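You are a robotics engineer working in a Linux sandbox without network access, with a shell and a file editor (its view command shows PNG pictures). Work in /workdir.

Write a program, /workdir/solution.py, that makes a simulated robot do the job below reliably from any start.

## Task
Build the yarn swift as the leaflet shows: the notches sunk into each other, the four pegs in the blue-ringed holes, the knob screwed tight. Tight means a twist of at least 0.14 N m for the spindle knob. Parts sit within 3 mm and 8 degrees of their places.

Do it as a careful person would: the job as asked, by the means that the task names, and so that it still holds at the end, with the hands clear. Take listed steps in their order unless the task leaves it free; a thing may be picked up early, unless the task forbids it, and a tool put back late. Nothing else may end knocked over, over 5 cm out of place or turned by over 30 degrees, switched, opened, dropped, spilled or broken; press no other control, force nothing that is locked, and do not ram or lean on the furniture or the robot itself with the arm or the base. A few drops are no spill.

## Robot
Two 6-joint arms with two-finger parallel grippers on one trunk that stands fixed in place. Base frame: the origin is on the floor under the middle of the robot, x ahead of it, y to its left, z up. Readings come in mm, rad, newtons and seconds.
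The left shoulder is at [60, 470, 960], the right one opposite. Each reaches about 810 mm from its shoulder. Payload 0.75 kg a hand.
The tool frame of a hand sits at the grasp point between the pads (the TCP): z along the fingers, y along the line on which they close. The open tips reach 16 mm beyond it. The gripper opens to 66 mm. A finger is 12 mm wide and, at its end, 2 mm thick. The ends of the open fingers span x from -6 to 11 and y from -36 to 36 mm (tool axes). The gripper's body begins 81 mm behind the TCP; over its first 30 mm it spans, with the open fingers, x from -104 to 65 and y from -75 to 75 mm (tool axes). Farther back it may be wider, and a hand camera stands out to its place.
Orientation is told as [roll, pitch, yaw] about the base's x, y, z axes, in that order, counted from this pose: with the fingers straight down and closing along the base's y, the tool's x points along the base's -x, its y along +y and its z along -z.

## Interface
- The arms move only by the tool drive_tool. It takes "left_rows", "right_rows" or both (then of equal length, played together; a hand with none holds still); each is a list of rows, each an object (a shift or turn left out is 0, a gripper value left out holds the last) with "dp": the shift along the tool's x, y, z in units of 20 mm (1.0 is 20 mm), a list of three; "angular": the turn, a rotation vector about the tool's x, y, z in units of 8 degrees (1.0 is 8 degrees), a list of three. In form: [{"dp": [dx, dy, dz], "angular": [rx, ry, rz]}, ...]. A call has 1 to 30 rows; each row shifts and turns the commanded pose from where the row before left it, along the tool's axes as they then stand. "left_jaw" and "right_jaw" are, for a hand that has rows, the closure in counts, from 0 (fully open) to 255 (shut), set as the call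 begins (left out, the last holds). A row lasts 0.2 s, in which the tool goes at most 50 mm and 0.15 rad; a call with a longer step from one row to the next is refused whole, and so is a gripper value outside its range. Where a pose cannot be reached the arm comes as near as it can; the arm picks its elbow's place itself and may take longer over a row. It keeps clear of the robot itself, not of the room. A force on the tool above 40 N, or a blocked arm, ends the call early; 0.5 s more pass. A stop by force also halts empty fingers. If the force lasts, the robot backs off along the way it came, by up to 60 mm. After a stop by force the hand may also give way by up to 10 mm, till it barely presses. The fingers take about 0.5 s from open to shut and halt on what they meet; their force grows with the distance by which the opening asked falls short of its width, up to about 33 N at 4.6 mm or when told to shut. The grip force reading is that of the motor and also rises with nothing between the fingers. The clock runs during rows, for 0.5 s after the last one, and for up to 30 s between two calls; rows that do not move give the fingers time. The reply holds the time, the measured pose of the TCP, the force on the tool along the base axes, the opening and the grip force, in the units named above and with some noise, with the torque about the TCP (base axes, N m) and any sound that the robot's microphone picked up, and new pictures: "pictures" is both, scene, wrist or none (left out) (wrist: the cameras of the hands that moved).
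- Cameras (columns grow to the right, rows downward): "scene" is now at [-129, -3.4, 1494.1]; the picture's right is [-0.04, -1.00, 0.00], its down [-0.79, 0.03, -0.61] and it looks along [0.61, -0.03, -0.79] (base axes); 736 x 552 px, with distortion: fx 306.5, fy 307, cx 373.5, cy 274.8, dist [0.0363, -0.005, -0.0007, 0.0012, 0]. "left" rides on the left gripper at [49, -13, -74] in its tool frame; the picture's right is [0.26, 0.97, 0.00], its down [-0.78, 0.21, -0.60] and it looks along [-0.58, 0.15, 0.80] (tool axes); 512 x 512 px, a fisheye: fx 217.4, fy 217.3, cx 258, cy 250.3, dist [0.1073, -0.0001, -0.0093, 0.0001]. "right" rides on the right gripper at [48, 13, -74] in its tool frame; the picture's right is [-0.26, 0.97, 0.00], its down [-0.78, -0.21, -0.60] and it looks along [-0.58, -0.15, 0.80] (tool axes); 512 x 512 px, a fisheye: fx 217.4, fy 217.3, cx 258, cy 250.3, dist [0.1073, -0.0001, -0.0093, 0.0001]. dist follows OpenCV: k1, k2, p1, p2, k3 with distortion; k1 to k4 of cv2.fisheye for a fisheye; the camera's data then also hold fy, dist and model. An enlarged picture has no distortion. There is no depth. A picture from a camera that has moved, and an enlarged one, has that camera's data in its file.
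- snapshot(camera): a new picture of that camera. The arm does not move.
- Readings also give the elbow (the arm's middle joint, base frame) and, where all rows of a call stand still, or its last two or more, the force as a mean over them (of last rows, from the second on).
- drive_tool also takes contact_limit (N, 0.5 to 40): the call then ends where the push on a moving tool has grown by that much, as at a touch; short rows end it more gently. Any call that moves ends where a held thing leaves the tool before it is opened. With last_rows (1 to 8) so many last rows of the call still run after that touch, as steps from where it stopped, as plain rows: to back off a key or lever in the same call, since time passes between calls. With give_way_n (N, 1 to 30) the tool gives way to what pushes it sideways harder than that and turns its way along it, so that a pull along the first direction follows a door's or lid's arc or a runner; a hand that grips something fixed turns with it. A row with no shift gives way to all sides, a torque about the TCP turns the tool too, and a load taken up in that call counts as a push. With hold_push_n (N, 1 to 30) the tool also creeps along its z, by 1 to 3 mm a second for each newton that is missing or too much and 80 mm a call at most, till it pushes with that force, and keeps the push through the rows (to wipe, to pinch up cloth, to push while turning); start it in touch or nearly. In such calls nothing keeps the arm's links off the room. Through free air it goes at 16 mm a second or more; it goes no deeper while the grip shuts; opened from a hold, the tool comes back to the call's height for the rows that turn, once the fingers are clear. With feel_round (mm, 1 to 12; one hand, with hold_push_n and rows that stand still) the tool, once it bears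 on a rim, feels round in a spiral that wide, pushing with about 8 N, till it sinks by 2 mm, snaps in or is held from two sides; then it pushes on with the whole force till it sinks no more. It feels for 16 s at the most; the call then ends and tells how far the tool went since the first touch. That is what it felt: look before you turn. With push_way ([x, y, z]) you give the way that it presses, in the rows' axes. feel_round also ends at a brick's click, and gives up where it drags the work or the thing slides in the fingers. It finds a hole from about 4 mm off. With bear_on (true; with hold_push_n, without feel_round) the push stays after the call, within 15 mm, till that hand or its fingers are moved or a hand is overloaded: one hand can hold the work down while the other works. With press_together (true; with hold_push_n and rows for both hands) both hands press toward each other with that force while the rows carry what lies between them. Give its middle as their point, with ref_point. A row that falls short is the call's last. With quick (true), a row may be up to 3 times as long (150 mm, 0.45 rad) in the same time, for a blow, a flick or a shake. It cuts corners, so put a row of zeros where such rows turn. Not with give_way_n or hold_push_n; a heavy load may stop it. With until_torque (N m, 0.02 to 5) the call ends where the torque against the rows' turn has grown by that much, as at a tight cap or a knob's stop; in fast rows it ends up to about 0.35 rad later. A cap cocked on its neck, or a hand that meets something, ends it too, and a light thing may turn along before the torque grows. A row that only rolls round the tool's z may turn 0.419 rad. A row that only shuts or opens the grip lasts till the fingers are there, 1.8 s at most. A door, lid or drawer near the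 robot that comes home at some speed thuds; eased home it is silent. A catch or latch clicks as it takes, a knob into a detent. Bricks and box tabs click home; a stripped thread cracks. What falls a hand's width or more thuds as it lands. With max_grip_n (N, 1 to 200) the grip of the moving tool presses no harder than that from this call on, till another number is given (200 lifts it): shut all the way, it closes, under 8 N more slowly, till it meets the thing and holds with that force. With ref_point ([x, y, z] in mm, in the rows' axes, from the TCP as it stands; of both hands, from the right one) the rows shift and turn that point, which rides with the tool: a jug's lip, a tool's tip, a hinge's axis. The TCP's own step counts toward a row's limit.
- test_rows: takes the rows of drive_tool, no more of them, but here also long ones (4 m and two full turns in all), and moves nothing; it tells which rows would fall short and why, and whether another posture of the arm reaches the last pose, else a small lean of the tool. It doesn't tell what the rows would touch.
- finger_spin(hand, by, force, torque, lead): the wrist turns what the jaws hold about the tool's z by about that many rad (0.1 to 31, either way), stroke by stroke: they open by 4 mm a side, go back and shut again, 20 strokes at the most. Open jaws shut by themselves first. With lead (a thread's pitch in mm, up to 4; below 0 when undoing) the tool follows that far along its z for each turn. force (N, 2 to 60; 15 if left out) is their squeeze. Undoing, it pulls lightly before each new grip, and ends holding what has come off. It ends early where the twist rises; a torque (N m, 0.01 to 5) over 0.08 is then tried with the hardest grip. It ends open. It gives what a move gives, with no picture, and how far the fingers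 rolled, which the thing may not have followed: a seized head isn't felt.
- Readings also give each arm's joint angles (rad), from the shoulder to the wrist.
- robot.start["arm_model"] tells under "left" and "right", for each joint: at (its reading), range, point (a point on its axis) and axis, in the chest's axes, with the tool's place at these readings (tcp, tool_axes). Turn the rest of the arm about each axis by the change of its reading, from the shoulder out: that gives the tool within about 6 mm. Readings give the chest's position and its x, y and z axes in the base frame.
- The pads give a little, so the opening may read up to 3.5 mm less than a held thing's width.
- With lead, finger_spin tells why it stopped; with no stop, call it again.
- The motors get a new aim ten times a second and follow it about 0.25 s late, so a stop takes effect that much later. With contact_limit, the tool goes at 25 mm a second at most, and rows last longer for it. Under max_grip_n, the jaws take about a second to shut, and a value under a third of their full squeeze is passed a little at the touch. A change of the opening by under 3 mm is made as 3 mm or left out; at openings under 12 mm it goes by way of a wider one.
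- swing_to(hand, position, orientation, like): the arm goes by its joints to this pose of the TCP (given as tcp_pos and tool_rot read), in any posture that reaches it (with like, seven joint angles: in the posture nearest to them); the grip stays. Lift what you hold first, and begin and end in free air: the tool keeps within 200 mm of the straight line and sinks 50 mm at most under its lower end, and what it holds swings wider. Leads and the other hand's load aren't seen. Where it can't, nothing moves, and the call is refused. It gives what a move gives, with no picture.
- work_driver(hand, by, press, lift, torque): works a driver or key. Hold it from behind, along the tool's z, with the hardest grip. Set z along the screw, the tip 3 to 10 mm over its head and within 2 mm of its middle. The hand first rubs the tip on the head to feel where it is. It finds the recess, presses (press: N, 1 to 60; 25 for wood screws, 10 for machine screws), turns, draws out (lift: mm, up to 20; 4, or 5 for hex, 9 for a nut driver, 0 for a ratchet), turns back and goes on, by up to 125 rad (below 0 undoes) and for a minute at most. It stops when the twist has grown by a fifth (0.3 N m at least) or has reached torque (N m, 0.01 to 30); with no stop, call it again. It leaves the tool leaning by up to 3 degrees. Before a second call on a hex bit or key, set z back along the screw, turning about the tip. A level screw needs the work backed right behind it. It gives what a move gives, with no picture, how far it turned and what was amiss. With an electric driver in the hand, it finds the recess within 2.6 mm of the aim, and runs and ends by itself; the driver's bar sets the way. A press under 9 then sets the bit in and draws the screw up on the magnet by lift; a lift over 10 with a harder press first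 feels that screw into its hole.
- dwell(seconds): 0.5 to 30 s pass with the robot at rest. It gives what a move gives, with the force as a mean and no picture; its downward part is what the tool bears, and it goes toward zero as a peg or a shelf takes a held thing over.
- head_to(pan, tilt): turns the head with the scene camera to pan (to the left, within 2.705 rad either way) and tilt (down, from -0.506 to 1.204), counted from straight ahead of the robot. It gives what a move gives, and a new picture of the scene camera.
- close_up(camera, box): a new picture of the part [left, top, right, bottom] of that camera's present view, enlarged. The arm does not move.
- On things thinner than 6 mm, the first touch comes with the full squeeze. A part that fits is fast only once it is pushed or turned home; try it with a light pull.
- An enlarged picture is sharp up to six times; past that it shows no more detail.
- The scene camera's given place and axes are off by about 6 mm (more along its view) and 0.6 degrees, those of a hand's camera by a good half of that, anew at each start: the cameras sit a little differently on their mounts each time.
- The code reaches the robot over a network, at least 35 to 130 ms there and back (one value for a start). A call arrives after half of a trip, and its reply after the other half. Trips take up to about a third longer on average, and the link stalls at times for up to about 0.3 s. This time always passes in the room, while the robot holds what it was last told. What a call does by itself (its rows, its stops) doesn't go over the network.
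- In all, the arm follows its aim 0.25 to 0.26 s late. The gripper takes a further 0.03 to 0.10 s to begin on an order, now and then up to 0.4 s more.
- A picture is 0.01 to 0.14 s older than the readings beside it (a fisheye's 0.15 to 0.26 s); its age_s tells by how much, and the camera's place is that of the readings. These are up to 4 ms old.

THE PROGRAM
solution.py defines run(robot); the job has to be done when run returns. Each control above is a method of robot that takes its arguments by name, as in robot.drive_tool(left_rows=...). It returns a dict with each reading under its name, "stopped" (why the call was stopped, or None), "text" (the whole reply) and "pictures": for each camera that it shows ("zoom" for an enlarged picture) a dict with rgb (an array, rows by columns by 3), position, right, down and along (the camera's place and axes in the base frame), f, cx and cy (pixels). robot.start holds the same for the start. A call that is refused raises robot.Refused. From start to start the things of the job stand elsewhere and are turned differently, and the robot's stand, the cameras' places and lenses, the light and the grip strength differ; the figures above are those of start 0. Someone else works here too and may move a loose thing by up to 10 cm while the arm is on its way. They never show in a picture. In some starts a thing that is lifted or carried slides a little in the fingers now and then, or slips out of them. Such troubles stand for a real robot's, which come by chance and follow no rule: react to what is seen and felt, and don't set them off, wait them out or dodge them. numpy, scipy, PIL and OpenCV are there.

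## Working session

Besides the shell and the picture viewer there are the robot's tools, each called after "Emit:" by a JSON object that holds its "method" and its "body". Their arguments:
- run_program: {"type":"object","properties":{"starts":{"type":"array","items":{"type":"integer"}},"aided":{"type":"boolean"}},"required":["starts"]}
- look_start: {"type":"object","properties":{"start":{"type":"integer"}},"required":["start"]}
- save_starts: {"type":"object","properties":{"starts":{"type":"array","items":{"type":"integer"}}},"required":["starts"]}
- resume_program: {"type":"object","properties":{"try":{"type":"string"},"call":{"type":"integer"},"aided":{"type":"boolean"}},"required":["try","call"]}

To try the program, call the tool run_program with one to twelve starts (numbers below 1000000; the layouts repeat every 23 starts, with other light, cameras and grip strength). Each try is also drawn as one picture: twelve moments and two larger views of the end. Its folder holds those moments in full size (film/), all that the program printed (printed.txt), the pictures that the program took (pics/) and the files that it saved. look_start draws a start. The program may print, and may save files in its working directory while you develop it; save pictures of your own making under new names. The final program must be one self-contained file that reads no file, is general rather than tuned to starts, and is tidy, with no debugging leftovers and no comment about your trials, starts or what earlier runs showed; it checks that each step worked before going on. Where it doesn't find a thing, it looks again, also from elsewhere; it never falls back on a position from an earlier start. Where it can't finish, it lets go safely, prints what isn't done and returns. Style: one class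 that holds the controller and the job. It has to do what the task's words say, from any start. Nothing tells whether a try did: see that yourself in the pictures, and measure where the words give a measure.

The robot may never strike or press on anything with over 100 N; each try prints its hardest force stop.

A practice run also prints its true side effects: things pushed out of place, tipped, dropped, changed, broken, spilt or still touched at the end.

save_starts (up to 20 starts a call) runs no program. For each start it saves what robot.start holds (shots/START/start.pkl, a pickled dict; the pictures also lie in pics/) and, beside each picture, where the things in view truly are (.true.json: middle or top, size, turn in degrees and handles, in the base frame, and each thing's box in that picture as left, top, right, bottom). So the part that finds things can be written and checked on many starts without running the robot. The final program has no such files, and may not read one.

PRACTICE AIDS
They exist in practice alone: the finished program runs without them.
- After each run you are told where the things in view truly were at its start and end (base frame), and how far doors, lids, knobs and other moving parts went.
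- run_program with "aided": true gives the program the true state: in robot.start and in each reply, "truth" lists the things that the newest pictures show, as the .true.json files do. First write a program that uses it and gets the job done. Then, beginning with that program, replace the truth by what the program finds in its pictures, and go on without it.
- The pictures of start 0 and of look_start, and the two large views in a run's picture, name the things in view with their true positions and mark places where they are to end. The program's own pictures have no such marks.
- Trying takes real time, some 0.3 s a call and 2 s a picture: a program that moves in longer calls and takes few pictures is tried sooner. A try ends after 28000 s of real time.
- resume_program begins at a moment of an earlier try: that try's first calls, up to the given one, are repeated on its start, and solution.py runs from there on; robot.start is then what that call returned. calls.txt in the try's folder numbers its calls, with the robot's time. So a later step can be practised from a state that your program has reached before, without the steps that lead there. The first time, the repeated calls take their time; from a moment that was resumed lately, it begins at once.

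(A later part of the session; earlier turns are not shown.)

```bash
cd /workdir; cat src/b_arm.py src/c_find.py src/d_plan.py
```

```text
# ---------------------------------------------------------------- arms

JOINT_AXES = np.eye(3)[[2, 1, 1, 0, 1, 0]]
FLANGE = rigid(turn=(0, np.pi / 2, 0))
STICTION = np.array([2.5, 12.0, 6.0, 3.0, 4.0, 2.5]) / 1000

# How far the arm may differ from its readings: joint zeros, joint sag, base, tool, and a local rest.
ERROR_SIGMAS = np.array([[0.025, 0.025, 0.025, 0.035, 0.035, 0.08], [0.02] * 6, [12, 12, 3, 0.005, 0.005, 0.005],
                         [1, 1, 1, 0.006, 0.006, 0.006], [0.8, 0.8, 0.8, 0.003, 0.003, 0.003]])


def read_pose(reply, side):
    pose = rigid(reply[side + '_tcp_pos'])
    pose[:3, :3] = Rotation.from_euler('xyz', reply[side + '_tool_rot']).as_matrix() @ TOOL_DOWN
    return pose


def chain(arm, joints):
    """The tool's pose, the joints' axes and the joints' places at these angles."""
    pose, axes, points = rigid(arm.shoulder), [], []
    for axis, angle, length in zip(JOINT_AXES, joints, arm.lengths):
        axes.append(pose[:3, :3] @ axis)
        points.append(pose[:3, 3].copy())
        pose = pose @ rigid(turn=axis * angle)
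        pose[:3, 3] += length * pose[:3, 0]
    return pose @ FLANGE, np.array(axes), np.array(points)


def solve(arm, poses):
    """The joint angles, elbow up, for one tool pose or many."""
    _, upper, fore, _, _, hand = arm.lengths
    x, y, z = np.moveaxis(poses[..., :3, 3] - hand * poses[..., :3, 2] - arm.shoulder, -1, 0)
    swing = np.arctan2(y, x)
    bend = np.arccos(np.clip((x * x + y * y + z * z - upper ** 2 - fore ** 2) / (2 * upper * fore), -1, 1))
    lift = -np.arctan2(z, np.hypot(x, y)) - np.arctan2(fore * np.sin(bend), upper + fore * np.cos(bend))
    forearm = Rotation.from_euler('ZY', np.stack([swing, lift + bend], -1)).as_matrix()
    rest = np.swapaxes(forearm, -1, -2) @ poses[..., :3, :3] @ FLANGE[:3, :3].T
    return np.stack([swing, lift, bend, np.arctan2(rest[..., 1, 0], -rest[..., 2, 0]),
                     np.arccos(np.clip(rest[..., 0, 0], -1, 1)), np.arctan2(rest[..., 0, 1], rest[..., 0, 2])], -1)


def make_arm(start, side):
    model, chest = start['arm_model'][side], np.array(start['chest position'])
    points, tcp = np.array(model['point'])[JOINTS] + chest, np.array(model['tcp']) + chest
    upper, fore, hand = np.linalg.norm(np.diff([points[1], points[2], points[4], tcp], axis=0), axis=1)
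    arm = SimpleNamespace(side=side, shoulder=points[1], lengths=(0, upper, fore, 0, 0, hand))
    arm.joints = solve(arm, read_pose(start, side))
    sense = np.sign((chain(arm, arm.joints)[1] * np.array(model['axis'])[JOINTS]).sum(1))
    travel = (np.array(model['range'])[JOINTS].T - np.array(model['at'])[JOINTS]) * sense
    arm.lowest, arm.highest = np.sort(arm.joints + travel, axis=0)
    arm.lowest[[2, 4]] = 0.2
    arm.command, arm.droop, arm.way = arm.joints.copy(), np.zeros(6), np.zeros(6)
    arm.errors, arm.doubt, arm.seen_at = np.zeros((5, 6)), np.diag(ERROR_SIGMAS.ravel() ** 2), arm.joints
    arm.hand = frame(side, [box('unknown', -110, 24, -90, 90, -140, -78)])
    arm.hand.pose = read_pose(start, side)
    arm.camera = frame('camera', parent=arm.hand)
    arm.mount = inverse(arm.hand.pose) @ given_pose(start['pictures'][side])
    arm.camera.pose = arm.mount.copy()
    arm.fingers = [finger(sign, arm.hand) for sign in (1, -1)]
    arm.gap, arm.held = start[side + '_finger_gap'], None
    return arm


def error_terms(arm, joints):
    """At these readings: each joint's error, each joint's load, the base's error, the tool's error,
    and the share of the last picture's local rest that still holds."""
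    zero, sag, base, tool, local = arm.errors
    pose, axes, points = chain(arm, joints)
    load = -np.cross(axes, carry(pose, (0, 0, -150)) - points)[:, 2] / 500
    share = np.exp(-np.sum((joints - arm.seen_at) ** 2) / 0.5)
    tip = tool + share * local
    return (zero + sag * load, load, rigid(arm.shoulder + base[:3], base[3:]) @ rigid(-arm.shoulder),
            rigid(tip[:3], tip[3:]), share)


def true_pose(arm, joints):
    offset, _, base, tip, _ = error_terms(arm, joints)
    return base @ chain(arm, joints + offset)[0] @ tip


def readings_for(arm, goal):
    """The joint readings at which the tool truly has this pose."""
    joints = solve(arm, goal)
    for _ in range(3):
        offset, _, base, tip, _ = error_terms(arm, joints)
        joints = solve(arm, inverse(base) @ goal @ inverse(tip)) - offset
    return joints


def error_slopes(arm):
    """How the tool's pose, in its own axes, follows each of the arm's errors."""
    offset, load, *_ = error_terms(arm, arm.joints)
    pose, axes, points = chain(arm, arm.joints + offset)
    by_joint = np.vstack([np.cross(axes, pose[:3, 3] - points).T, axes.T])
    by_base = np.eye(6)
    by_base[:3, 3:] = np.cross(np.eye(3), pose[:3, 3] - arm.shoulder).T
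    to_tool = np.kron(np.eye(2), pose[:3, :3].T)
    return np.hstack([to_tool @ np.hstack([by_joint, by_joint * load, by_base]), np.eye(6), np.eye(6)])


def rows_through(poses):
    steps = [twist_of(inverse(a) @ b) for a, b in zip(poses, poses[1:])]
    return [{'dp': (step[:3] / 20).tolist(), 'angular': (step[3:] / (8 * DEG)).tolist()} for step in steps]


def between(start, end, step, turn=0.1):
    """Poses along the straight way, without its start."""
    shift, rotation = end[:3, 3] - start[:3, 3], turn_of(inverse(start) @ end)
    count = int(max(np.linalg.norm(shift) / step, np.linalg.norm(rotation) / turn)) + 1
    return [rigid(shift * k / count) @ start @ rigid(turn=rotation * k / count) for k in range(1, count + 1)]


# ---------------------------------------------------------------- finding things

CELL = 2.0
GRID = np.stack(np.meshgrid(np.arange(120, 820, CELL), np.arange(-820, 820, CELL), [0.0], indexing='ij'), -1)[:, :, 0]


def stitch(tiles, focal=1000.0):
    """One pinhole picture out of enlargements that share a camera."""
    corners = np.array([(np.array([[0, 0], tile['rgb'].shape[1::-1]]) - (tile['cx'], tile['cy'])) / tile['f']
                        for tile in tiles]) * focal
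    low, high = corners[:, 0].min(0), corners[:, 1].max(0)
    size = tuple(int(v) for v in high - low)
    rgb = np.zeros((*size[::-1], 3), np.uint8)
    for tile, (corner, _) in zip(tiles, corners):
        warp = np.column_stack([np.eye(2) * focal / tile['f'], corner - low])
        cv2.warpAffine(tile['rgb'], warp, size, rgb, cv2.INTER_CUBIC, cv2.BORDER_TRANSPARENT)
    return dict(tiles[0], rgb=rgb, f=focal, fy=focal, cx=-low[0], cy=-low[1])


def plan_view(picture, height):
    """The picture laid on a level plane: the look of each cell, and which cells show the table."""
    pixels, seen = project(picture, carry(inverse(world(picture['camera'])), GRID + height * UP))
    colour = sample(picture['balanced'], pixels)
    look = looks_of(colour)
    green = seen & (np.hypot(look[..., 0], look[..., 1]) < 0.14) & (look[..., 2] > -1.0)
    weights = cv2.resize(np.dstack([colour, seen]).astype(np.float32) * green[..., None], None, fx=0.125, fy=0.125,
                         interpolation=cv2.INTER_AREA)
    weights = cv2.resize(cv2.GaussianBlur(weights, (0, 0), 4), seen.shape[::-1]) + 1e-3
    return looks_of(colour * weights[..., 3:] / weights[..., :3]), seen, green


def likeness(look, material):
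    """How far each look may be that material rather than the table, from 0 to 1."""
    def distance(name):
        return (((look - LOOKS[name]) / (0.17, 0.15, 0.5)) ** 2).sum(-1)

    return np.exp(-distance(material) / 6) * (distance(material) < distance('table') + 1)


def largest(mask):
    count, labels, stats, _ = cv2.connectedComponentsWithStats(mask.astype(np.uint8), connectivity=4)
    return labels == 1 + stats[1:, cv2.CC_STAT_AREA].argmax() if count > 1 else mask


def patches(chance, length, width, count):
    """The places and yaws at which a rectangle best covers a patch of the map."""
    chance = cv2.resize(chance.astype(np.float32), None, fx=0.5, fy=0.5, interpolation=cv2.INTER_AREA)
    reach = int(length / 4 / CELL) + 4
    x, y = np.mgrid[-reach:reach + 1, -reach:reach + 1] * 2 * CELL
    yaws = np.linspace(0, np.pi, 1 if length < 1.3 * width else 48, endpoint=False)
    scores = []
    for yaw in yaws:
        outside = np.maximum(np.abs(x * np.cos(yaw) + y * np.sin(yaw)) - length / 2,
                             np.abs(y * np.cos(yaw) - x * np.sin(yaw)) - width / 2)
        inner, ring = outside < -2, (outside > 4) & (outside < 12)
        scores.append(cv2.filter2D(chance, -1, inner / inner.sum() - ring / ring.sum(), borderType=cv2.BORDER_CONSTANT))
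    best, yaws = np.max(scores, 0), yaws[np.argmax(scores, 0)]
    found = []
    for _ in range(count):
        row, column = np.unravel_index(best.argmax(), best.shape)
        if best[row, column] > 0.12:
            found.append((best[row, column], flat(*GRID[2 * row, 2 * column, :2] + CELL / 2, 0, yaws[row, column])))
        cv2.circle(best, (int(column), int(row)), max(reach // 2, 6), 0, -1)
    return found


# ---------------------------------------------------------------- room to move

PINCH = np.array([1.0, 0.0, 8.0])
FULL_GAP = 66.0
FINGER_BALLS = np.array([(x, y, z, radius) for xs, y, z, radius in (
    ((0.5, 5.5), 1.0, 13.5, 2.5), ((-2, 7), 2.5, 6, 3.5), ((-3, 6), 5, -2, 5), ((-4, 6), 7.5, -12, 7.5),
    ((-6, 8), 13, -27, 12), ((-9, 9), 20, -46, 16), ((-12, 8), 22, -68, 18)) for x in xs])
HAND_BALLS = np.array([(x, y, -99, 19) for x in (-15, 15) for y in (-58, -29, 0, 29, 58)] + [
    (47, -10, -90, 21), (47, 10, -90, 21), (-78, -12, -106, 27), (-78, 12, -106, 27), (-50, 0, -122, 32),
    (0, 0, -140, 45), (0, 0, -200, 45)], float)


def finger_balls(gap):
    balls = FINGER_BALLS + (0, gap / 2, 0, 0)
    return np.vstack([balls, balls * (1, -1, 1, 1)])


def part_balls(part):
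    """Balls (x, y, z, radius) that roughly fill a part, in its own axes."""
    balls = []
    for solid in part.solids:
        low, high = solid.corners.min(0), solid.corners.max(0)
        radius = max((high - low).min() / 2, 4.0)
        counts = np.ceil((high - low) / (2.5 * radius)).astype(int)
        steps = [np.linspace(a + radius, b - radius, n) if n > 1 else [(a + b) / 2] for a, b, n in zip(low, high, counts)]
        balls += [(*point, radius) for point in itertools.product(*steps)]
    return np.array(balls)


def spread_balls(poses, balls):
    """The balls as each of these poses carries them."""
    centres = np.einsum('kij,nj->kni', poses[:, :3, :3], balls[:, :3]) + poses[:, None, :3, 3]
    return np.dstack([centres, np.broadcast_to(balls[:, 3], centres.shape[:2])])


def arm_balls(arm, poses):
    """The hand without its fingers, and the forearm, at each of these tool poses."""
    swing, lift = solve(arm, poses).T[:2]
    way = np.column_stack([np.cos(swing) * np.cos(lift), np.sin(swing) * np.cos(lift), -np.sin(lift)])
    hand = spread_balls(poses, HAND_BALLS)
    elbow = np.column_stack([arm.shoulder + arm.lengths[1] * way, np.full(len(poses), 40.0)])
    share = np.array([0.2, 0.4, 0.6, 0.8, 1.0])[:, None]
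    return np.hstack([hand, hand[:, -1:] * (1 - share) + elbow[:, None] * share])


def room(balls, bodies, enough=30.0):
    """For each set of balls, the least distance to any of the bodies, up to enough."""
    least = np.full(balls.shape[:2], enough)
    for body in bodies:
        local = carry(inverse(world(body)), balls[..., :3])
        reach = balls[..., 3:] + enough
        near = ((local > body.low - reach) & (local < body.high + reach)).all(-1)
        for solid in body.solids if near.any() else ():
            low, high = solid.corners.min(0), solid.corners.max(0)
            beyond = np.abs(local[near] - (low + high) / 2) - (high - low) / 2
            if solid.kind != 'wedge':
                beyond = np.column_stack([np.hypot(*local[near].T[:2]) - solid.radius, beyond[:, 2]])
            distance = np.linalg.norm(np.maximum(beyond, 0), axis=1) + np.minimum(beyond.max(1), 0)
            least[near] = np.minimum(least[near], distance - balls[near][:, 3])
    return least.min(1)


def strain(arm, poses):
    """How awkward each tool pose is for the arm; inf where it is out of reach."""
    joints = solve(arm, poses) - arm.errors[0]
    margin = np.minimum(joints - arm.lowest, arm.highest - joints)
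    cost = 12 * np.maximum(0.85 - joints[..., 2], 0) ** 2 + 3 * np.maximum(0.55 - margin[..., 5], 0)
    cost += 3 * np.maximum(0.7 - joints[..., 4], 0) + 0.3 * np.maximum(np.abs(joints[..., 3]) - 0.7, 0)
    return np.where((margin > (0.1, 0.04, 0.17, 0.2, 0.15, 0.2)).all(-1), cost, np.inf)


def crowding(distance, wanted):
    return np.where(distance > 0, 3 * np.maximum(1 - distance / wanted, 0) ** 2, np.inf)


def grip_at(point, heading, lean):
    return tool_pose(point, heading, lean) @ rigid(-PINCH)


def is_bar(part):
    return part.name.endswith(('foot', 'arm'))


def is_stick(part):
    return part.name.startswith(('peg', 'post'))


def width_of(part):
    return 14.0 if is_stick(part) else part.high[1] - part.low[1]


def grips_of(part, to_mount):
    """The ways to hold a part: tool poses in its axes, and how much each is to be avoided."""
    headings = np.arange(24) * 15 * DEG
    if is_bar(part):
        balance = 34 if part.name == 'long foot' else 0
        height = 14 if to_mount and part.name in ('short foot', 'upper arm') else 11
        ways = [((balance + x, 0, height), heading, lean, (x / 30) ** 2)
                for x in ((0,) if to_mount else (-75, -50, -25, 0, 25, 50, 75, 100, -100))
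                for heading in (0, np.pi) for lean in (-25, -12, 0, 12, 24, 35, 45)]
    elif is_stick(part):
        ways = [((0, 0, 50), heading, lean, (lean < 20) * 1.0) for heading in headings for lean in (0, 12, 24, 34, 44)]
    elif to_mount and part.name == 'knob':
        ways = [((-PINCH[0] * np.cos(heading), -PINCH[0] * np.sin(heading), 12), heading, 0, 0) for heading in headings]
    else:
        height = {'spacer': 20, 'washer': 9.7, 'knob': 12}[part.name]
        ways = [((0, 0, height), heading, lean, 0) for heading in headings for lean in (-25, 0, 12, 24, 36)]
    return (np.array([grip_at(point, heading, lean * DEG) for point, heading, lean, _ in ways]),
            np.array([cost + (lean / 35) ** 2 for _, _, lean, cost in ways]))


def turns_of(part):
    """The turns about its own axis that leave a part looking the same."""
    count = 1 if part.name == 'long foot' else 2 if is_bar(part) or part.name == 'post' else 24
    return np.array([flat(0, 0, 0, 2 * np.pi * k / count) for k in range(count)])


def bar_balls(x0, x1, radius, z, yaw=0.0):
    along = np.linspace(x0 + radius, x1 - radius, int((x1 - x0) / 22))
    return np.column_stack([along * np.cos(yaw), along * np.sin(yaw), 0 * along + z, 0 * along + radius])


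def flats(xs, ys, yaws):
    return np.array([flat(x, y, TABLE, yaw) for x in xs for y in ys for yaw in yaws])


# What the swift takes up, in the long foot's axes: its feet, and its arms with the pegs.
FEET = np.vstack([bar_balls(-120, 200, 19, 10), bar_balls(-120, 120, 19, 10, np.pi / 2)])
CROWN = np.vstack([bar_balls(-160, 160, 16, 59, yaw) for yaw in (np.pi / 4, -np.pi / 4)])
SHADE = CROWN * (1, 1, 0.2, 1)

# The steps of the leaflet: what each part sits on, where, and how far above its seat it first meets it.
SEATS = {
    'short foot': ('long foot', flat(0, 0, 0, np.pi / 2), 80), 'spacer': ('long foot', flat(0, 0, 20), 70),
    'lower arm': ('long foot', flat(0, 0, 50, np.pi / 4), 40), 'upper arm': ('lower arm', flat(0, 0, 0, np.pi / 2), 31),
    'washer': ('long foot', flat(0, 0, 68), 22), 'knob': ('long foot', flat(0, 0, 78), 12),
    'peg 1': ('lower arm', flat(RING_RADIUS, 0, 2), 16), 'peg 2': ('lower arm', flat(-RING_RADIUS, 0, 2), 16),
    'peg 3': ('upper arm', flat(RING_RADIUS, 0, 2), 16), 'peg 4': ('upper arm', flat(-RING_RADIUS, 0, 2), 16),
    'post': ('long foot', flat(POST_RADIUS, 0, 4), 16),
}
```

```bash
cd /workdir; cat src/e_job.py
```

```text
# ---------------------------------------------------------------- the job

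class Setback(Exception):
    """A step has not worked; it may be tried again after a new look at the table."""


class SwiftBuilder:
    """Keeps a model of the table true to the pictures, and moves the arms to build the swift."""

    def __init__(self, robot):
        self.robot = robot
        self.arms = [make_arm(robot.start, side) for side in SIDES]
        self.parts = kit()
        self.found = set()
        self.head = frame('head')
        self.stand = frame('stand', [box('unknown', -300, 182, -640, 640, 780, 837)])
        self.leaflet = frame('leaflet', [box('unknown', 0, 200, -205, 205, 0, 60),
                                         box('unknown', 15, 190, -205, 205, 60, 140),
                                         box('unknown', 40, 160, -205, 205, 140, 270)])
        self.leaflet.pose = flat(2000, 0, TABLE)
        self.table = None
        self.note(robot.start)

    # ------------------------------------------------------------ moving

    def note(self, reply):
        for arm in self.arms:
            arm.joints, arm.gap = solve(arm, read_pose(reply, arm.side)), reply[arm.side + '_finger_gap']
            arm.hand.pose = true_pose(arm, arm.joints)
            for blade, sign in zip(arm.fingers, (1, -1)):
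                blade.pose = rigid((0, sign * arm.gap / 2, 0))
        return reply

    def drive(self, arm, path, gap=None, free=True, **options):
        """Leads the arm through these joint readings, allowing for its droop and its joints' friction."""
        poses, last, way = [chain(arm, arm.command)[0]], arm.joints, np.zeros(6)
        for joints in path:
            moves = np.abs(joints - last) > 0.001
            way, last = np.where(moves, np.sign(joints - last), way), np.where(moves, joints, last)
            arm.command = joints + arm.droop + STICTION * way
            poses += between(poses[-1], chain(arm, arm.command)[0], 45, 0.14)
        rows = rows_through(poses) + [{}] * (2 if gap is None else 4)
        if gap is not None:
            options[arm.side + '_jaw'] = int(np.clip((FULL_GAP - gap) * 255 / FULL_GAP, 0, 255))
        before = arm.joints
        for first in range(0, len(rows), 30):
            reply = self.note(self.robot.drive_tool(**{arm.side + '_rows': rows[first:first + 30]}, **options))
            if reply['stopped']:
                arm.command = arm.joints + arm.droop
                return reply
        if free and len(path):
            slipped = np.abs(arm.joints - before) > 0.002
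            missed = arm.command - arm.joints - STICTION * way - arm.droop
            arm.droop = arm.droop + np.where(slipped | (way * missed > 0), 0.5 * missed, 0)
        return reply

    def move(self, arm, goal, step=15.0, **options):
        """A straight move of the tool to a true pose."""
        return self.drive(arm, [readings_for(arm, pose) for pose in between(arm.hand.pose, goal, step)], **options)

    def settle(self, arm, goal, point=PINCH, tolerance=1.0, tries=5):
        """Repeats a move till this point of the tool is where the goal puts it."""
        for _ in range(tries):
            miss = (carry(arm.hand.pose, point) - carry(goal, point)) * (1, 1, 0.5)
            if np.linalg.norm(miss) < tolerance and np.linalg.norm(turn_of(inverse(goal) @ arm.hand.pose)) < 0.02:
                break
            self.move(arm, goal)

    def set_gap(self, arm, gap):
        return self.drive(arm, [], gap=gap)

    def things(self, *but):
        """The parts whose places are known, without these and what they carry."""
        return [part for name, part in self.parts.items()
                if name in self.found and not any(node is other for node in lineage(part) for other in but)]

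    def clearance(self, arm, poses, gap, held=None):
        """How much room the whole arm and what it holds have at each of these tool poses."""
        balls = finger_balls(gap)
        if held is not None:
            load = part_balls(held)
            balls = np.vstack([balls, np.column_stack([carry(held.pose, load[:, :3]), load[:, 3]])])
        balls = np.hstack([spread_balls(poses, balls), arm_balls(arm, poses)])
        distance = room(balls, self.things(arm.hand) + [self.stand, self.leaflet])
        return np.minimum(np.minimum(distance, (balls[..., 2] - balls[..., 3]).min(1) - TABLE), self.apart(arm, balls))

    def apart(self, arm, balls):
        """How far each set of balls keeps from the other arm, less a margin."""
        other = self.other(arm)
        pose = other.hand.pose[None]
        theirs = np.hstack([arm_balls(other, pose), spread_balls(pose, finger_balls(other.gap)[8::2])])[0]
        least = np.full(balls.shape[:2], np.inf)
        for ball_ in theirs:
            least = np.minimum(least, np.linalg.norm(balls[..., :3] - ball_[:3], axis=2) - balls[..., 3] - ball_[3])
        return least.min(1) - 10

    def other(self, arm):
        return self.arms[arm is self.arms[0]]

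    def travel(self, arm, goal, gap=None):
        """Takes the tool to a pose in free air, by the lowest way that keeps clear of everything."""
        start, widest, best = arm.hand.pose, max(arm.gap, gap or 0), (-np.inf, None)
        low = min(start[2, 3], goal[2, 3])
        for height in low + np.array([0, 25, 50, 75, 100, 130, 160, 200, 250, 300]):
            raised = [moved(pose, max(height - pose[2, 3], 0) * UP) for pose in (start, goal)]
            ends = [np.clip(readings_for(arm, pose), arm.lowest, arm.highest) for pose in raised]
            path = [readings_for(arm, pose) for pose in between(start, raised[0], 20)]
            path += list(np.linspace(*ends, int(np.max(np.abs(ends[1] - ends[0]) / (0.05, 0.06, 0.09, 0.1, 0.1, 0.1))) + 2))
            path += [readings_for(arm, pose) for pose in between(raised[1], goal, 20)]
            path = np.clip(path, arm.lowest, arm.highest)
            poses = np.array([true_pose(arm, joints) for joints in path])
            distance = self.clearance(arm, poses, widest, arm.held)
            away = [np.linalg.norm(poses[:, :2, 3] - end[:2, 3], axis=1) + 150 * np.abs(path - q)[:, 3:].max(1)
                    for end, q in zip((start, goal), ends)]
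            wanted = np.minimum(np.minimum(distance[0] + 0.4 * away[0], distance[-1] + 0.4 * away[1]) - 4, 20)
            spare = np.min(distance - wanted)
            best = max(best, (spare, path), key=lambda option: option[0])
            if spare >= 0:
                break
        if best[0] < -12:
            raise Setback(f'there is no free way for the {arm.side} hand')
        if self.drive(arm, best[1], gap=gap)['stopped']:
            raise Setback(f'the {arm.side} hand was stopped on its way')

    def anchor(self, arm):
        """Gives the arm one pose by its numbers, so that all later rows start from a known command."""
        pose = chain(arm, arm.joints)[0]
        angles = Rotation.from_matrix(pose[:3, :3] @ TOOL_DOWN).as_euler('xyz')
        self.note(self.robot.swing_to(hand=arm.side, position=pose[:3, 3].tolist(), orientation=angles.tolist()))
        arm.command, arm.droop = solve(arm, pose), np.zeros(6)

    def park(self, arm):
        goal = tool_pose((230, SIDES[arm.side] * 660, 1000), SIDES[arm.side] * 45 * DEG)
        if np.linalg.norm(arm.hand.pose[:3, 3] - goal[:3, 3]) > 40:
            self.travel(arm, goal)

    # ------------------------------------------------------------ seeing

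    def scenery(self):
        return self.things() + [self.stand, self.leaflet] + [node for arm in self.arms for node in arm.fingers + [arm.hand]]

    def play(self, part):
        """How far a part may have gone since it was last seen, as a covariance in its own axes."""
        if any(part is arm.held for arm in self.arms):
            return doubt_of(2, 2, 0.04, 0.04 if is_bar(part) else 0.001)
        if part.parent is None:
            return doubt_of(2, 0.05, 0.001, 0.015 if is_bar(part) or part.name == 'block' else 0)
        return doubt_of(0.3, 0.2, 0.005, {'lower arm': 0.05, 'upper arm': 0.01, 'short foot': 0.01}.get(part.name, 0))

    def scene_picture(self):
        wide = self.note(self.robot.head_to(pan=0, tilt=0.9))['pictures']['scene']
        tiles = []
        for span in ((-780, -230), (-270, 270), (230, 780)):
            corners = [(x, y, z) for x, z in ((210, TABLE), (780, TABLE + 60)) for y in span]
            pixels = project(wide, carry(inverse(given_pose(wide)), corners))[0]
            edges = np.clip(np.r_[pixels.min(0), pixels.max(0)], 0, wide['rgb'].shape[1::-1] * 2)
            tiles.append(self.robot.close_up(camera='scene', box=edges.round().tolist())['pictures']['zoom'])
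        if self.table is None:
            self.head.pose = given_pose(wide)
        return develop(stitch(tiles), self.head)

    def find_table(self, picture):
        """The table's outline and the place of the leaflet."""
        look, seen, green = plan_view(picture, TABLE)
        self.table = cv2.convexHull(GRID[largest(green)][:, :2].astype(np.float32))
        paper = seen & ~green & (likeness(look, 'nylon') > 0.3) & self.on_table(GRID) & (GRID[..., 0] > 450)
        paper = largest(cv2.morphologyEx(paper.astype(np.uint8), cv2.MORPH_OPEN, np.ones((5, 5))))
        columns = np.flatnonzero(paper.any(0))
        if len(columns) * CELL < 200:
            return
        front = GRID[paper.argmax(0)[columns], columns]
        lines = [(slope, np.median(front[:, 0] - slope * front[:, 1])) for slope in np.arange(-0.7, 0.7, 0.01)]
        slope, x = min(lines, key=lambda line: np.minimum(np.abs(front[:, 0] - np.polyval(line, front[:, 1])), 10).sum())
        y = np.mean(np.percentile(front[np.abs(front[:, 0] - x - slope * front[:, 1]) < 8, 1], (0, 100)))
        self.leaflet.pose = flat(x + slope * y, y, TABLE, -np.arctan(slope))

    def on_table(self, points, margin=0.0):
        corners = self.table[:, 0].astype(float)
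        inward = unit(np.roll(corners, -1, 0) - corners)[:, ::-1] * (-1, 1)
        return (np.asarray(points)[..., :2] @ inward.T - (inward * corners).sum(1)).min(-1) > margin

    def detect(self, picture, part, anywhere=False):
        """Looks for a part that lies loose on the table, and takes its place into the model."""
        self.found.discard(part.name)
        others = self.scenery()
        low, high = part.low, part.high
        height = TABLE + min(high[2], 24) / 2
        look, seen, _ = plan_view(picture, height)
        chance = likeness(look, list(LOOKS)[part.solids[0].material]) * seen
        chance *= anywhere or self.on_table(GRID, -10)
        eye, cells = world(picture['camera'])[:3, 3], chance > 0.1
        chance[cells] *= trace(others, eye, unit(GRID[cells] + height * UP - eye))[2] < 0
        part.parent, best = None, (0.0, part.pose)
        for score, place in patches(chance, high[0] - low[0], high[1] - low[1], 3):
            for yaw in (0, np.pi) if part.name == 'long foot' else (0,):
                part.pose = place @ flat(0, 0, TABLE, yaw) @ rigid((-(low[0] + high[0]) / 2, 0, 0))
                along = 45 if is_bar(part) else 9
                search(picture, others + [part], part, spread(part.pose, (along, 3), (9, 3), 0, 0, 0,
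                                                              (0.05, 0.025) if high[0] > 50 else 0))
                match = self.match(picture, others + [part], part, doubt_of(6, 0, 0, 0.05 * (high[0] > 50)))
                if match > 0.6:
                    best = max(best, (match + score, part.pose), key=lambda option: option[0])
        part.pose = best[1]
        if best[0]:
            self.found.add(part.name)
        return best[0] > 0

    @staticmethod
    def match(picture, bodies, part, doubt, reaches=(6, 3, 2)):
        """Fits one part to a picture and tells what share of its borders is there."""
        expected, found = fit([picture], bodies, [(part, doubt)], reaches)[0][part.name]
        return found / max(expected, 15)

    def survey(self):
        """Finds every part with the scene camera."""
        for arm in self.arms:
            self.park(arm)
        picture = self.scene_picture()
        self.find_table(picture)
        for name in ('block', 'long foot', 'upper arm', 'lower arm', 'short foot', 'spacer', 'washer', 'knob'):
            if self.detect(picture, self.parts[name]) and name == 'block':
                self.find_sticks(picture)
        free = [(part, doubt_of(8, 0, 0, 0.03 * (part.high[0] > 50))) for part in self.things() if part.parent is None]
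        fit([picture], self.scenery(), [(self.head, doubt_of(5, 7, 0.01, 0.01))] + free, (4, 2, 2))
        return picture

    def find_sticks(self, picture):
        """Finds which holes of the block hold the pegs and the post."""
        block, sticks = self.parts['block'], [part for part in self.parts.values() if is_stick(part)]
        holes = [flat(k * BLOCK_PITCH, 0, 8) for k in range(-2, 3)]
        back = inverse(world(picture['camera']))
        shafts = np.array([carry(block.pose @ hole, np.outer(np.arange(30, 90, 5), UP)) for hole in holes])
        look = looks_of(sample(picture['balanced'], project(picture, carry(back, shafts))[0]))
        red = likeness(look, 'red').mean(1).argmax()
        for stick, hole in zip(sticks, [holes.pop(red)] + holes):
            stick.parent, stick.pose = block, hole
            self.found.add(stick.name)

    def snapshot(self, arm):
        return develop(self.robot.snapshot(camera=arm.side)['pictures'][arm.side], arm.camera)

    def look(self, arm, loose=(), picture=None, reaches=(14, 7, 3, 2)):
        """Fits the hand and the parts to a picture of its camera and learns the arm's errors from it.

        loose holds (part, covariance) for parts that may have moved more than usual.
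        Returns, per part, the share of its borders that were found."""
        picture = picture or self.snapshot(arm)
        keep = np.r_[np.ones(24), np.full(6, error_terms(arm, arm.joints)[4])]
        arm.errors, arm.seen_at = arm.errors * keep.reshape(5, 6), arm.joints
        arm.doubt = arm.doubt * np.outer(keep, keep) + np.diag((1.03 - keep ** 2) * (np.arange(30) >= 24)
                                                              * ERROR_SIGMAS.ravel() ** 2)
        arm.hand.pose = expected = true_pose(arm, arm.joints)
        slopes, bodies = error_slopes(arm), self.scenery()
        doubt = slopes @ arm.doubt @ slopes.T
        wider = {part.name: covariance for part, covariance in loose}
        free = [(arm.hand, doubt)] + [(part, wider.get(part.name, self.play(part))) for part in self.things()]
        priors = [node.pose for node, _ in free]
        if np.trace(doubt[3:, 3:]) > 0.03 ** 2:
            turns = spread(np.eye(4), 0, 0, 0, (0.18, 0.02), (0.18, 0.02), (0.15, 0.03))
            search(picture, bodies, arm.hand, [expected @ arm.camera.pose @ turn @ inverse(arm.camera.pose)
                                               for turn in turns], 4)
        tally, covariance = fit([picture], bodies, free, reaches, priors)
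        shares = {name: found / max(count, 10) for name, (count, found) in tally.items()}
        count, found = sum(tally[part.name] for part in self.things(arm.hand))
        for (node, _), prior in zip(free[1:], priors[1:]):
            if shares[node.name] < 0.4 and not any(child.parent is node for child in self.things()):
                node.pose = prior
        if found > 0.5 * count + 10:
            gain = arm.doubt @ slopes.T @ np.linalg.inv(doubt)
            arm.errors = arm.errors + (gain @ twist_of(inverse(expected) @ arm.hand.pose)).reshape(5, 6)
            arm.doubt = arm.doubt - gain @ (doubt - covariance[:6, :6]) @ gain.T
        else:
            for (node, _), prior in zip(free, priors):
                if not any(arm.hand is above for above in lineage(node)):
                    node.pose = prior
        arm.hand.pose = true_pose(arm, arm.joints)
        return shares

    def calibrate(self, arm):
        """Learns how the camera sits on the hand, from the fingers, and how the arm errs, from the parts."""
        sign, mount = SIDES[arm.side], doubt_of(4, 4, 0.005, 0.005)
        for x, y, heading, lean in ((430, 330, -20, 0), (400, 140, -100, 0), (480, 250, -20, 25), (400, 430, 70, 0)):
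            self.travel(arm, tool_pose((x, sign * y, 940), sign * heading * DEG, lean * DEG), FULL_GAP)
            picture, before = self.snapshot(arm), arm.camera.pose
            if np.trace(mount) > 9:
                search(picture, arm.fingers, arm.camera,
                       [moved(arm.mount, shift) for shift in itertools.product(np.arange(-12, 13, 1.5), repeat=3)])
            tally, covariance = fit([picture], arm.fingers, [(arm.camera, mount)], (5, 3, 2), [before])
            if tally['finger'][1] > 0.6 * tally['finger'][0]:
                mount = covariance
            else:
                arm.camera.pose = before
            self.look(arm, picture=picture)

    # ------------------------------------------------------------ planning

    def effort(self, arm, poses, part, gap):
        """How awkward and how cramped each tool pose is while the hand takes or leaves this part."""
        _, first, copies = np.unique(poses.round(3).reshape(-1, 16) + 0.0, return_index=True, return_inverse=True, axis=0)
        poses = poses[first]
        cost = strain(arm, poses)
        rows = np.flatnonzero(np.isfinite(cost))
        if len(rows):
            bodies = self.things(part, arm.hand) + [self.stand, self.leaflet]
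            hand = arm_balls(arm, poses[rows])
            distance = np.minimum(room(hand, bodies), (hand[..., 2] - hand[..., 3]).min(1) - TABLE)
            cost[rows] += crowding(distance - 3, 20)
            cost[rows] += crowding(room(spread_balls(poses[rows], finger_balls(gap)), bodies, 10) + 1.5, 10)
        return cost[copies.ravel()]

    def plan(self, part, seat, to_mount=False):
        """The best hand and grip for taking a part to a seat, with the turn of the seat that suits."""
        best, turns = SimpleNamespace(cost=np.inf), turns_of(part)
        for arm in self.arms:
            grips, cost = grips_of(part, to_mount)
            poses = world(part) @ grips
            cost = cost + self.effort(arm, poses, part, width_of(part) + 9)
            cost += crowding(room(arm_balls(arm, poses), [part]), 10)
            grips, cost = grips[np.isfinite(cost)], cost[np.isfinite(cost)]
            if not len(grips):
                continue
            poses = (seat @ turns @ grips[:, None]).reshape(-1, 4, 4)
            if to_mount:
                poses = moved(poses, self.drop_of(part) * UP)
            total = cost[:, None] + self.effort(arm, poses, part, width_of(part) + 6).reshape(len(grips), -1)
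            g, t = np.unravel_index(total.argmin(), total.shape)
            if total[g, t] < best.cost:
                best = SimpleNamespace(cost=total[g, t], arm=arm, grip=grips[g], turn=turns[t])
        return best

    @staticmethod
    def drop_of(part):
        """How high above its seat the fingers have to leave a part, for the bar that crosses under them."""
        return {'short foot': 16.0, 'upper arm': 14.0}.get(part.name, 0.0)

    def in_the_way(self, part, sites):
        """For each place of the long foot, whether this part would hinder the work there."""
        clear = room(spread_balls(sites, FEET[:14] if part.name == 'short foot' else FEET), [part])
        if part.name in ('upper arm', 'washer', 'knob'):
            clear = np.minimum(clear, room(spread_balls(sites, SHADE), [part], 60) - (0 if is_bar(part) else 28))
        return clear < (14 if is_bar(part) else 24)

    def choose_site(self):
        """Where the long foot should lie: on the table, in reach of both hands, with little to clear away."""
        foot, block = self.parts['long foot'], self.parts['block']
        sites = flats(np.arange(320, 480, 12), np.arange(-130, 131, 20), np.arange(24) * 15 * DEG)
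        sites = np.concatenate([[foot.pose], sites])
        cost = np.r_[0, np.full(len(sites) - 1, 2.0)]
        far = np.array([np.linalg.norm(sites[:, :2, 3] - arm.shoulder[:2] - arm.errors[2, :2], axis=1) for arm in self.arms])
        cost += np.minimum((np.maximum(far - 535, 0) / 36) ** 2, 8).sum(0) + 20 * (far.min(0) > 580)
        feet, crown = spread_balls(sites, FEET), spread_balls(sites, CROWN)
        cost += 1.5 * (~self.on_table(feet, 18)).sum(1) + 20 * (~self.on_table(feet, -15)).any(1)
        cost += crowding(room(crown, [self.stand], 60) - 12, 40)
        fixed = [part for part in self.things() if block in lineage(part)] + [self.leaflet]
        cost += crowding(room(feet, fixed, 60) - 12, 40) + crowding(room(crown, fixed, 100) - 25, 70)
        hole = sites[:, :2, 3] + POST_RADIUS * sites[:, :2, 0]
        nearest = min(self.arms, key=lambda arm: np.linalg.norm(world(block)[:2, 3] - arm.shoulder[:2]))
        cost += (np.maximum(np.linalg.norm(hole - nearest.shoulder[:2], axis=1) - 560, 0) / 50) ** 2
        cost += (np.maximum(290 - hole[:, 0], 0) / 30) ** 2
        for part in self.things(foot, block):
            cost += self.in_the_way(part, sites) * (3.0 if is_bar(part) else 2.0)
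        options = []
        for k in np.argsort(cost)[:400]:
            if options and cost[k] > min(options)[0]:
                break
            aside = {part.name for part in self.things(foot, block) if self.in_the_way(part, sites[[k]])[0]}
            self.found -= aside
            options.append((cost[k] + (k and min(self.plan(foot, sites[k]).cost / 2, 6)), k))
            self.found |= aside
        return sites[min(options)[1]]

    def choose_spot(self, part, site, seat, to_mount):
        """A free spot on the table for a part, clear of the site, from which it can go on to its seat."""
        spots = flats(np.arange(270, 600, 22), np.arange(-594, 600, 22), np.arange(12) * 15 * DEG if is_bar(part) else [0])
        if part.name == 'long foot':
            spots = np.concatenate([spots, spots @ flat(0, 0, 0, np.pi)])
        balls = spread_balls(spots, part_balls(part))
        keep = self.on_table(balls, 25).all(1) & (balls[..., 0].min(1) > 250)
        spots, balls = spots[keep], balls[keep]
        cost = crowding(room(balls, self.things(part) + [self.leaflet], 60) - 20, 35)
        if part.name != 'long foot':
            swift = frame('swift', [rod('unknown', 165 if part.name not in ('short foot', 'spacer') else 125, 0, 20),
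                                    box('unknown', 0, 200, -18, 18, 0, 20)])
            swift.pose = site
            cost += crowding(room(balls, [swift], 60) - 15, 30)
        far = [np.linalg.norm(spots[:, :2, 3] - arm.shoulder[:2], axis=1) for arm in self.arms]
        start, parent, best = part.pose, part.parent, SimpleNamespace(cost=np.inf)
        cost += np.linalg.norm(spots[:, :2, 3] - world(part)[:2, 3], axis=1) / 400
        for reach in (np.min(far, 0), np.max(far, 0) - 60):
            ranking = cost + (np.maximum(reach - 520, 0) / 45) ** 2
            for _ in range(7):
                k = ranking.argmin()
                if not np.isfinite(ranking[k]):
                    break
                alike = np.linalg.norm(spots[:, :2, 3] - spots[k, :2, 3], axis=1) < 70
                ranking[alike & (np.abs(spots[:, :2, 0] @ spots[k, :2, 0]) > 0.9)] = np.inf
                option = self.plan(part, spots[k])
                if option.cost + cost[k] < best.cost:
                    part.pose, part.parent = spots[k], None
                    option.cost += cost[k] + min(self.plan(part, seat, to_mount).cost, 12)
                    part.pose, part.parent = start, parent
                    if option.cost < best.cost:
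                        best, best.spot = option, spots[k] @ option.turn
        return best

    # ------------------------------------------------------------ handling

    def take(self, arm, part, grip):
        """Takes a part by this grip, lifts it and sees that it is held."""
        self.park(self.other(arm))
        width, others = width_of(part), self.things(part) + [self.stand, self.leaflet]
        pose = (world(part) @ grip)[None]
        gap = max(width + np.array([9, 13, 18, 24]), key=lambda gap: min(
            room(spread_balls(pose, finger_balls(gap)), others)[0], (gap - width) / 2))
        rise = (20 if is_bar(part) else part.high[2]) - carry(grip, (2.5, 0, 16))[2]
        self.travel(arm, moved(world(part) @ grip, (rise + 25) * UP), gap)
        root = lineage(part)[-1]
        for height in (rise + 6, 0):
            if self.look(arm, [(root, doubt_of(5, 0.05, 0.001, 0.04 * (root.high[0] > 50)))])[part.name] < 0.5:
                raise Setback(f'the {part.name} is not where it was')
            goal = moved(world(part) @ grip, height * UP)
            self.move(arm, goal, step=8)
            self.settle(arm, goal, tolerance=1.3, tries=3)
        self.set_gap(arm, 0)
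        if not width - 5 < arm.gap < width + 2:
            raise Setback(f'the fingers missed the {part.name}')
        attach(part, arm.hand)
        part.pose[1, 3] -= carry(part.pose, carry(grip, PINCH))[1]
        arm.held = part
        self.move(arm, moved(arm.hand.pose, (30 if is_stick(part) else 20) * UP), step=8)
        self.look(arm)

    def release(self, arm, parent):
        part = arm.held
        self.set_gap(arm, width_of(part) + 10)
        attach(part, parent)
        arm.held = None

    def carry_to(self, part, plan, spot):
        """Takes a part and sets it down on the table."""
        arm = plan.arm
        self.take(arm, part, plan.grip)
        self.travel(arm, moved(spot, 22 * UP) @ inverse(part.pose))
        self.look(arm)
        self.move(arm, moved(spot, 6 * UP) @ inverse(part.pose), step=8)
        self.move(arm, moved(spot, -1.5 * UP) @ inverse(part.pose), step=4, free=False)
        self.release(arm, None)
        part.pose = flat(*part.pose[:2, 3], TABLE, yaw_of(part.pose))
        self.move(arm, moved(arm.hand.pose, 45 * UP))
        self.look(arm, [(part, doubt_of(4, 0.05, 0.001, 0.04 * is_bar(part)))])

    def lay_long_foot(self):
        foot, block = self.parts['long foot'], self.parts['block']
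        site = self.choose_site()
        for part in self.things(foot, block):
            if self.in_the_way(part, site[None])[0]:
                seat = site @ SEATS['lower arm'][1] @ SEATS[part.name][1] if part.name == 'upper arm' else site @ SEATS[part.name][1]
                plan = self.choose_spot(part, site, moved(seat, 0 * UP), True)
                self.carry_to(part, plan, plan.spot)
        if np.abs(site - foot.pose).max() > 8 or abs(wrap(yaw_of(site) - yaw_of(foot.pose))) > 0.05:
            plan = self.plan(foot, site)
            if plan.cost > 12:
                plan = self.choose_spot(foot, site, site, False)
                self.carry_to(foot, plan, plan.spot)
                plan = self.plan(foot, site)
            self.carry_to(foot, plan, site)

    def fetch(self, part, seat):
        """Takes a part in a grip that suits its seat, by way of a spot on the table if need be."""
        plan = self.plan(part, seat, True)
        if plan.cost > 9 and not is_stick(part):
            detour = self.choose_spot(part, self.parts['long foot'].pose, seat, True)
            if detour.cost < plan.cost:
                self.carry_to(part, detour, detour.spot)
                plan = self.plan(part, seat, True)
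        if not np.isfinite(plan.cost):
            raise Setback(f'no hand can take the {part.name} to its place')
        self.take(plan.arm, part, plan.grip)
        return plan

    def lower(self, arm, parent, seat, entry, end):
        """Lowers the held part over the spindle or into its hole, backing off and aiming anew where it catches."""
        part, foot = arm.held, self.parts['long foot']

        def goal(height):
            return world(parent) @ moved(seat, height * UP) @ inverse(part.pose)

        def height_now():
            return (inverse(world(parent) @ seat) @ world(part))[2, 3]

        self.travel(arm, goal(entry + 20))
        aim = entry + 5
        for attempt in range(10):
            self.look(arm, [(foot, doubt_of(4, 0.05, 0.001, 0.03))])
            self.move(arm, goal(aim), step=5)
            self.look(arm)
            self.settle(arm, goal(aim), carry(part.pose, (0, 0, 0)), 1.0, 3)
            height = height_now()
            while height > end + 1.5:
                target = max(height - (10 if height > entry - 16 else 16), end - 1)
                self.move(arm, goal(target), step=4, free=False)
                if height_now() > height - 0.45 * (height - target):
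                    break
                height = height_now()
            else:
                return
            aim = height_now() + 5
            self.move(arm, moved(arm.hand.pose, 5 * UP), free=False)
        raise Setback(f'the {part.name} does not go down')
```

```bash
cd /workdir; cat dev/exp.py dev/x2.py dev/mk.sh dev/viz.py dev/t13.py; cat runs/014_start1/calls.txt | tail -15 | cut -c1-600; cat runs/014_start1/printed.txt | tail -20
```

```text
import pickle, time, os
from PIL import Image
np.set_printoptions(precision=2, suppress=True, linewidth=220)
def overlay(pic,bodies,s=1.5,reach=2):
    e=expected_edges(pic,bodies); off,cl=measure_edges(pic,e,reach)
    im=cv2.resize(pic['rgb'],None,fx=s,fy=s,interpolation=cv2.INTER_CUBIC).copy()
    for p,o,c in zip(e.pixels,off,cl):
        col=(0,255,255) if c>0.2 and abs(o)<1.3 else ((255,0,255) if c>0.2 else (255,0,0))
        cv2.circle(im,tuple(int(round(v)) for v in (p+0.5)*s-0.5),1,col,-1)
    return im
def F(v,n=1): return '['+' '.join(f'{x:.{n}f}' for x in v)+']'
def six(T): return F(twist_of(T)*[1,1,1,57.3,57.3,57.3])
class Spy:
    def __init__(s,robot): s.r=robot; s.n=0; s.start=robot.start; s.Refused=robot.Refused; s.truth=None; s.last=None
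    def __getattr__(s,name):
        def call(**k):
            s.n+=1; r=getattr(s.r,name)(**k)
            if r.get('truth'): s.truth=r['truth']
            if 'left_tcp_pos' in r: s.last=r
            if r.get('stopped') or 'sound' in r.get('text','').lower() or 'heard' in r.get('text','').lower(): log('  !',name,r.get('stopped'),[l for l in r['text'].split('\n') if not l.startswith(('left_','right_','chest','head','t:'))])
            return r
        return call
LAG=[]; OUT=None; SPY=None
def log(*a): print(f'[{SPY.n}]',*a,file=OUT,flush=True)
class Dev(SwiftBuilder):
    def look(s,arm,loose=(),picture=None,**k):
        picture=picture or s.snapshot(arm); before=arm.hand.pose; P={p.name:p.pose for p in s.things()}; t=time.time()
        r=super().look(arm,loose,picture,**k)
        names=[p.name for p,_ in loose]+([arm.held.name] if arm.held else [])
        log('look',arm.side,'hand',six(inverse(before)@arm.hand.pose),*[f'| {n} {r[n]:.2f} {six(inverse(P[n])@s.parts[n].pose)}' for n in dict.fromkeys(names)],'' if names else {n:round(float(v),2) for n,v in r.items() if v>0})
        Image.fromarray(overlay(picture,s.scenery())).save(f'o{SPY.n:03d}.jpg',quality=90)
        return r
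    def drive(s,arm,path,gap=None,free=True,**k):
        q0=arm.joints; r=super().drive(arm,path,gap,free,**k)
        if len(path): LAG.append(dict(h=arm.side,q0=q0,path=np.array(path),cmd=arm.command,q=arm.joints,free=free,held=arm.held and arm.held.name,load=error_terms(arm,arm.joints)[1],stop=r['stopped'])); pickle.dump(LAG,open('lag.pkl','wb'))
        return r
    def state(s,arm,tag,goal=None):
        r=SPY.last; h=arm.side
        log(tag,'' if goal is None else F(np.r_[arm.hand.pose[:3,3]-goal[:3,3],turn_of(arm.hand.pose@inverse(goal))*57.3]),'F',F(r[h+'_wrist_force'],0),'gap',arm.gap)
    def move(s,arm,goal,**k):
        r=super().move(arm,goal,**k); s.state(arm,'  move',goal); return r
    def travel(s,arm,goal,gap=None):
        super().travel(arm,goal,gap); s.state(arm,'travel',goal)
    def set_gap(s,arm,gap):
        r=super().set_gap(arm,gap); s.state(arm,'  gap'); return r
    def take(s,arm,part,grip):
        log('TAKE',part.name,arm.side,'at',F(carry(grip,PINCH),0),'z',F(grip[:3,2],2),'cpu',round(time.process_time()))
        super().take(arm,part,grip)
    def choose_site(s):
        t=time.process_time(); r=super().choose_site(); log('SITE',six(r),'from',six(s.parts['long foot'].pose),round(time.process_time()-t,1)); return r
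    def choose_spot(s,part,*a):
        t=time.process_time(); r=super().choose_spot(part,*a); log('SPOT',part.name,r.cost,six(r.spot) if r.cost<1e9 else '',round(time.process_time()-t,1)); return r
    def zoom(s,point,size=60):
        w=s.robot.snapshot(camera='scene')['pictures']['scene']; u,v=project(w,carry(inverse(s.head.pose),[point]))[0][0]
        z=s.robot.close_up(camera='scene',box=[u-size,v-size*.75,u+size,v+size*.75])['pictures']['zoom']
        Image.fromarray(z['rgb']).save(f'z{SPY.n:03d}.jpg',quality=92)
def begin(robot):
    global OUT,SPY
    OUT=open('out.txt','w'); SPY=Spy(robot); return Dev(SPY)
def mount(b,name,end=None,release=True):
    part=b.parts[name]; parent,seat,entry=SEATS[name]; parent=b.parts[parent]
    p=b.fetch(part,world(parent)@seat); arm=p.arm; seat=seat@p.turn
    rel=lambda t:log('REL',t,six(inverse(world(parent)@seat)@world(part)))
    b.lower(arm,parent,seat,entry,b.drop_of(part) if end is None else end); b.look(arm); rel('low')
    if not release: return arm
    b.release(arm,parent); part.pose=seat
    b.move(arm,moved(arm.hand.pose,45*UP)); b.look(arm,[(part,doubt_of(1,5,.03,.03*is_bar(part)))]); rel('left')
    part.pose=flat(*seat[:3,3],yaw_of(part.pose))
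    return arm
def start(b):
    for arm in b.arms: b.anchor(arm)
    pic=b.survey(); log('survey',time.process_time())
    for arm in b.arms: b.calibrate(arm); b.park(arm)
    b.stand.pose=rigid(np.mean([arm.errors[2,:3] for arm in b.arms],0))
def keep(b,name):
    pickle.dump({k:v for k,v in b.__dict__.items() if k!='robot'},open(name+'.pkl','wb')); log('STATE',name)
def run(robot):
    b=begin(robot); start(b); P=b.parts; foot=P['long foot']
    b.lay_long_foot()
    for n in list(SEATS)[:5]: mount(b,n)
    keep(b,'washer')
    arm=mount(b,'knob',9,False)
    keep(b,'knob')
    b.zoom(world(foot)[:3,3]+70*UP,45)
#!/bin/bash
cd /workdir; cat src/[a-z]_*.py "$@" > solution.py; python -c "import ast;ast.parse(open('solution.py').read())"
import sys; sys.path.insert(0,'/workdir/src')
exec(open("/workdir/src/a_head.py").read()+open("/workdir/src/b_arm.py").read()+open("/workdir/src/c_find.py").read())
from PIL import Image
np.set_printoptions(precision=2, suppress=True, linewidth=200)
def overlay(pic,bodies,s=2,reach=2):
    e=expected_edges(pic,bodies); off,cl=measure_edges(pic,e,reach)
    im=cv2.resize(pic['rgb'],None,fx=s,fy=s,interpolation=cv2.INTER_CUBIC).copy()
    for p,o,c in zip(e.pixels,off,cl):
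        col=(0,255,255) if c>0.2 and abs(o)<1.3 else ((255,0,255) if c>0.2 else (255,0,0))
        cv2.circle(im,tuple(int(round(v)) for v in (p+0.5)*s-0.5),1,col,-1)
    return im
NAMES={'long swift foot':'long foot','short swift foot':'short foot','tall spacer':'spacer','lower swift arm':'lower arm','upper swift arm':'upper arm','nylon washer':'washer','spindle knob':'knob','yarn guide post':'post'}
def from_truth(truth):
    parts=kit(); k=0; pegs=[]
    for t in truth:
        x,y,z=t['centre']; a=t['yaw']*DEG
        if t['name']=='skein peg':
            k+=1; parts[f'peg {k}'].pose=flat(x,y,748); pegs.append((x,y,a))
        elif t['name'] in NAMES:
            n=NAMES[t['name']]; parts[n].pose=flat(x,y,t['foot_top_z'][0],a)
            if n=='long foot': parts[n].pose=parts[n].pose@rigid((-40,0,0))
    parts['block'].pose=flat(*pegs[2][:2],740,pegs[2][2])
    return parts
def tcp(r,h):
    T=np.eye(4); T[:3,:3]=Rotation.from_euler('xyz',r[h+'_tool_rot']).as_matrix()@TOOL_DOWN; T[:3,3]=r[h+'_tcp_pos']; return T
def save(ims,cols,name='pics/m.png'):
    h=max(i.shape[0] for i in ims); w=max(i.shape[1] for i in ims)
    M=np.zeros((h*((len(ims)+cols-1)//cols),w*cols,3),'u1')
    for k,i in enumerate(ims): M[h*(k//cols):h*(k//cols)+i.shape[0],w*(k%cols):w*(k%cols)+i.shape[1]]=i
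    Image.fromarray(M).save(name)
from viz import *
import pickle,sys
np.set_printoptions(precision=1)
L=pickle.load(open(sys.argv[1]+'/lag.pkl','rb'))
for h in SIDES:
  for l in L:
    if l['h']!=h or not l['free']: continue
    P=np.vstack([l['q0'],l['path']]); d=np.diff(P,axis=0); run=np.zeros(6)
    for x in d: run=np.where(np.sign(x)*np.sign(run)<0,x,run+x)
    f=lambda v:' '.join(f'{x:5.0f}' for x in np.clip(v*1000,-99,99))
    print(h[0],len(d),'\trun',f(run[:5]),' | lag',f((l['cmd']-l['q'])[:5]),' | err',f((l['q']-P[-1])[:5]),'| load',np.round(l['load'][1:3],2).tolist(),(l['held'] or '')[:3])
29 78.4 s snapshot
30 84.0 s drive_tool
31 91.0 s drive_tool
32 93.5 s drive_tool
33 93.6 s snapshot
34 95.2 s drive_tool
35 96.4 s drive_tool
36 97.5 s drive_tool
37 98.7 s drive_tool
38 98.8 s snapshot
39 100.6 s drive_tool
40 102.2 s drive_tool
41 103.7 s drive_tool
42 103.8 s snapshot
43 105.5 s drive_tool
Traceback (most recent call last):
  File "solution.py", line 1368, in run
    b.lay_long_foot()
    ~~~~~~~~~~~~~~~^^
  File "solution.py", line 1244, in lay_long_foot
    self.carry_to(foot, plan, site)
    ~~~~~~~~~~~~~^^^^^^^^^^^^^^^^^^
  File "solution.py", line 1221, in carry_to
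    self.travel(arm, moved(spot, 22 * UP) @ inverse(part.pose))
    ~~~~~~~~~~~^^^^^^^^^^^^^^^^^^^^^^^^^^^^^^^^^^^^^^^^^^^^^^^^
  File "solution.py", line 1332, in travel
    super().travel(arm,goal,gap); s.state(arm,'travel',goal)
    ~~~~~~~~~~~~~~^^^^^^^^^^^^^^
  File "solution.py", line 901, in travel
    raise Setback(f'the {arm.side} hand was stopped on its way')
<run_path>.Setback: the right hand was stopped on its way
```

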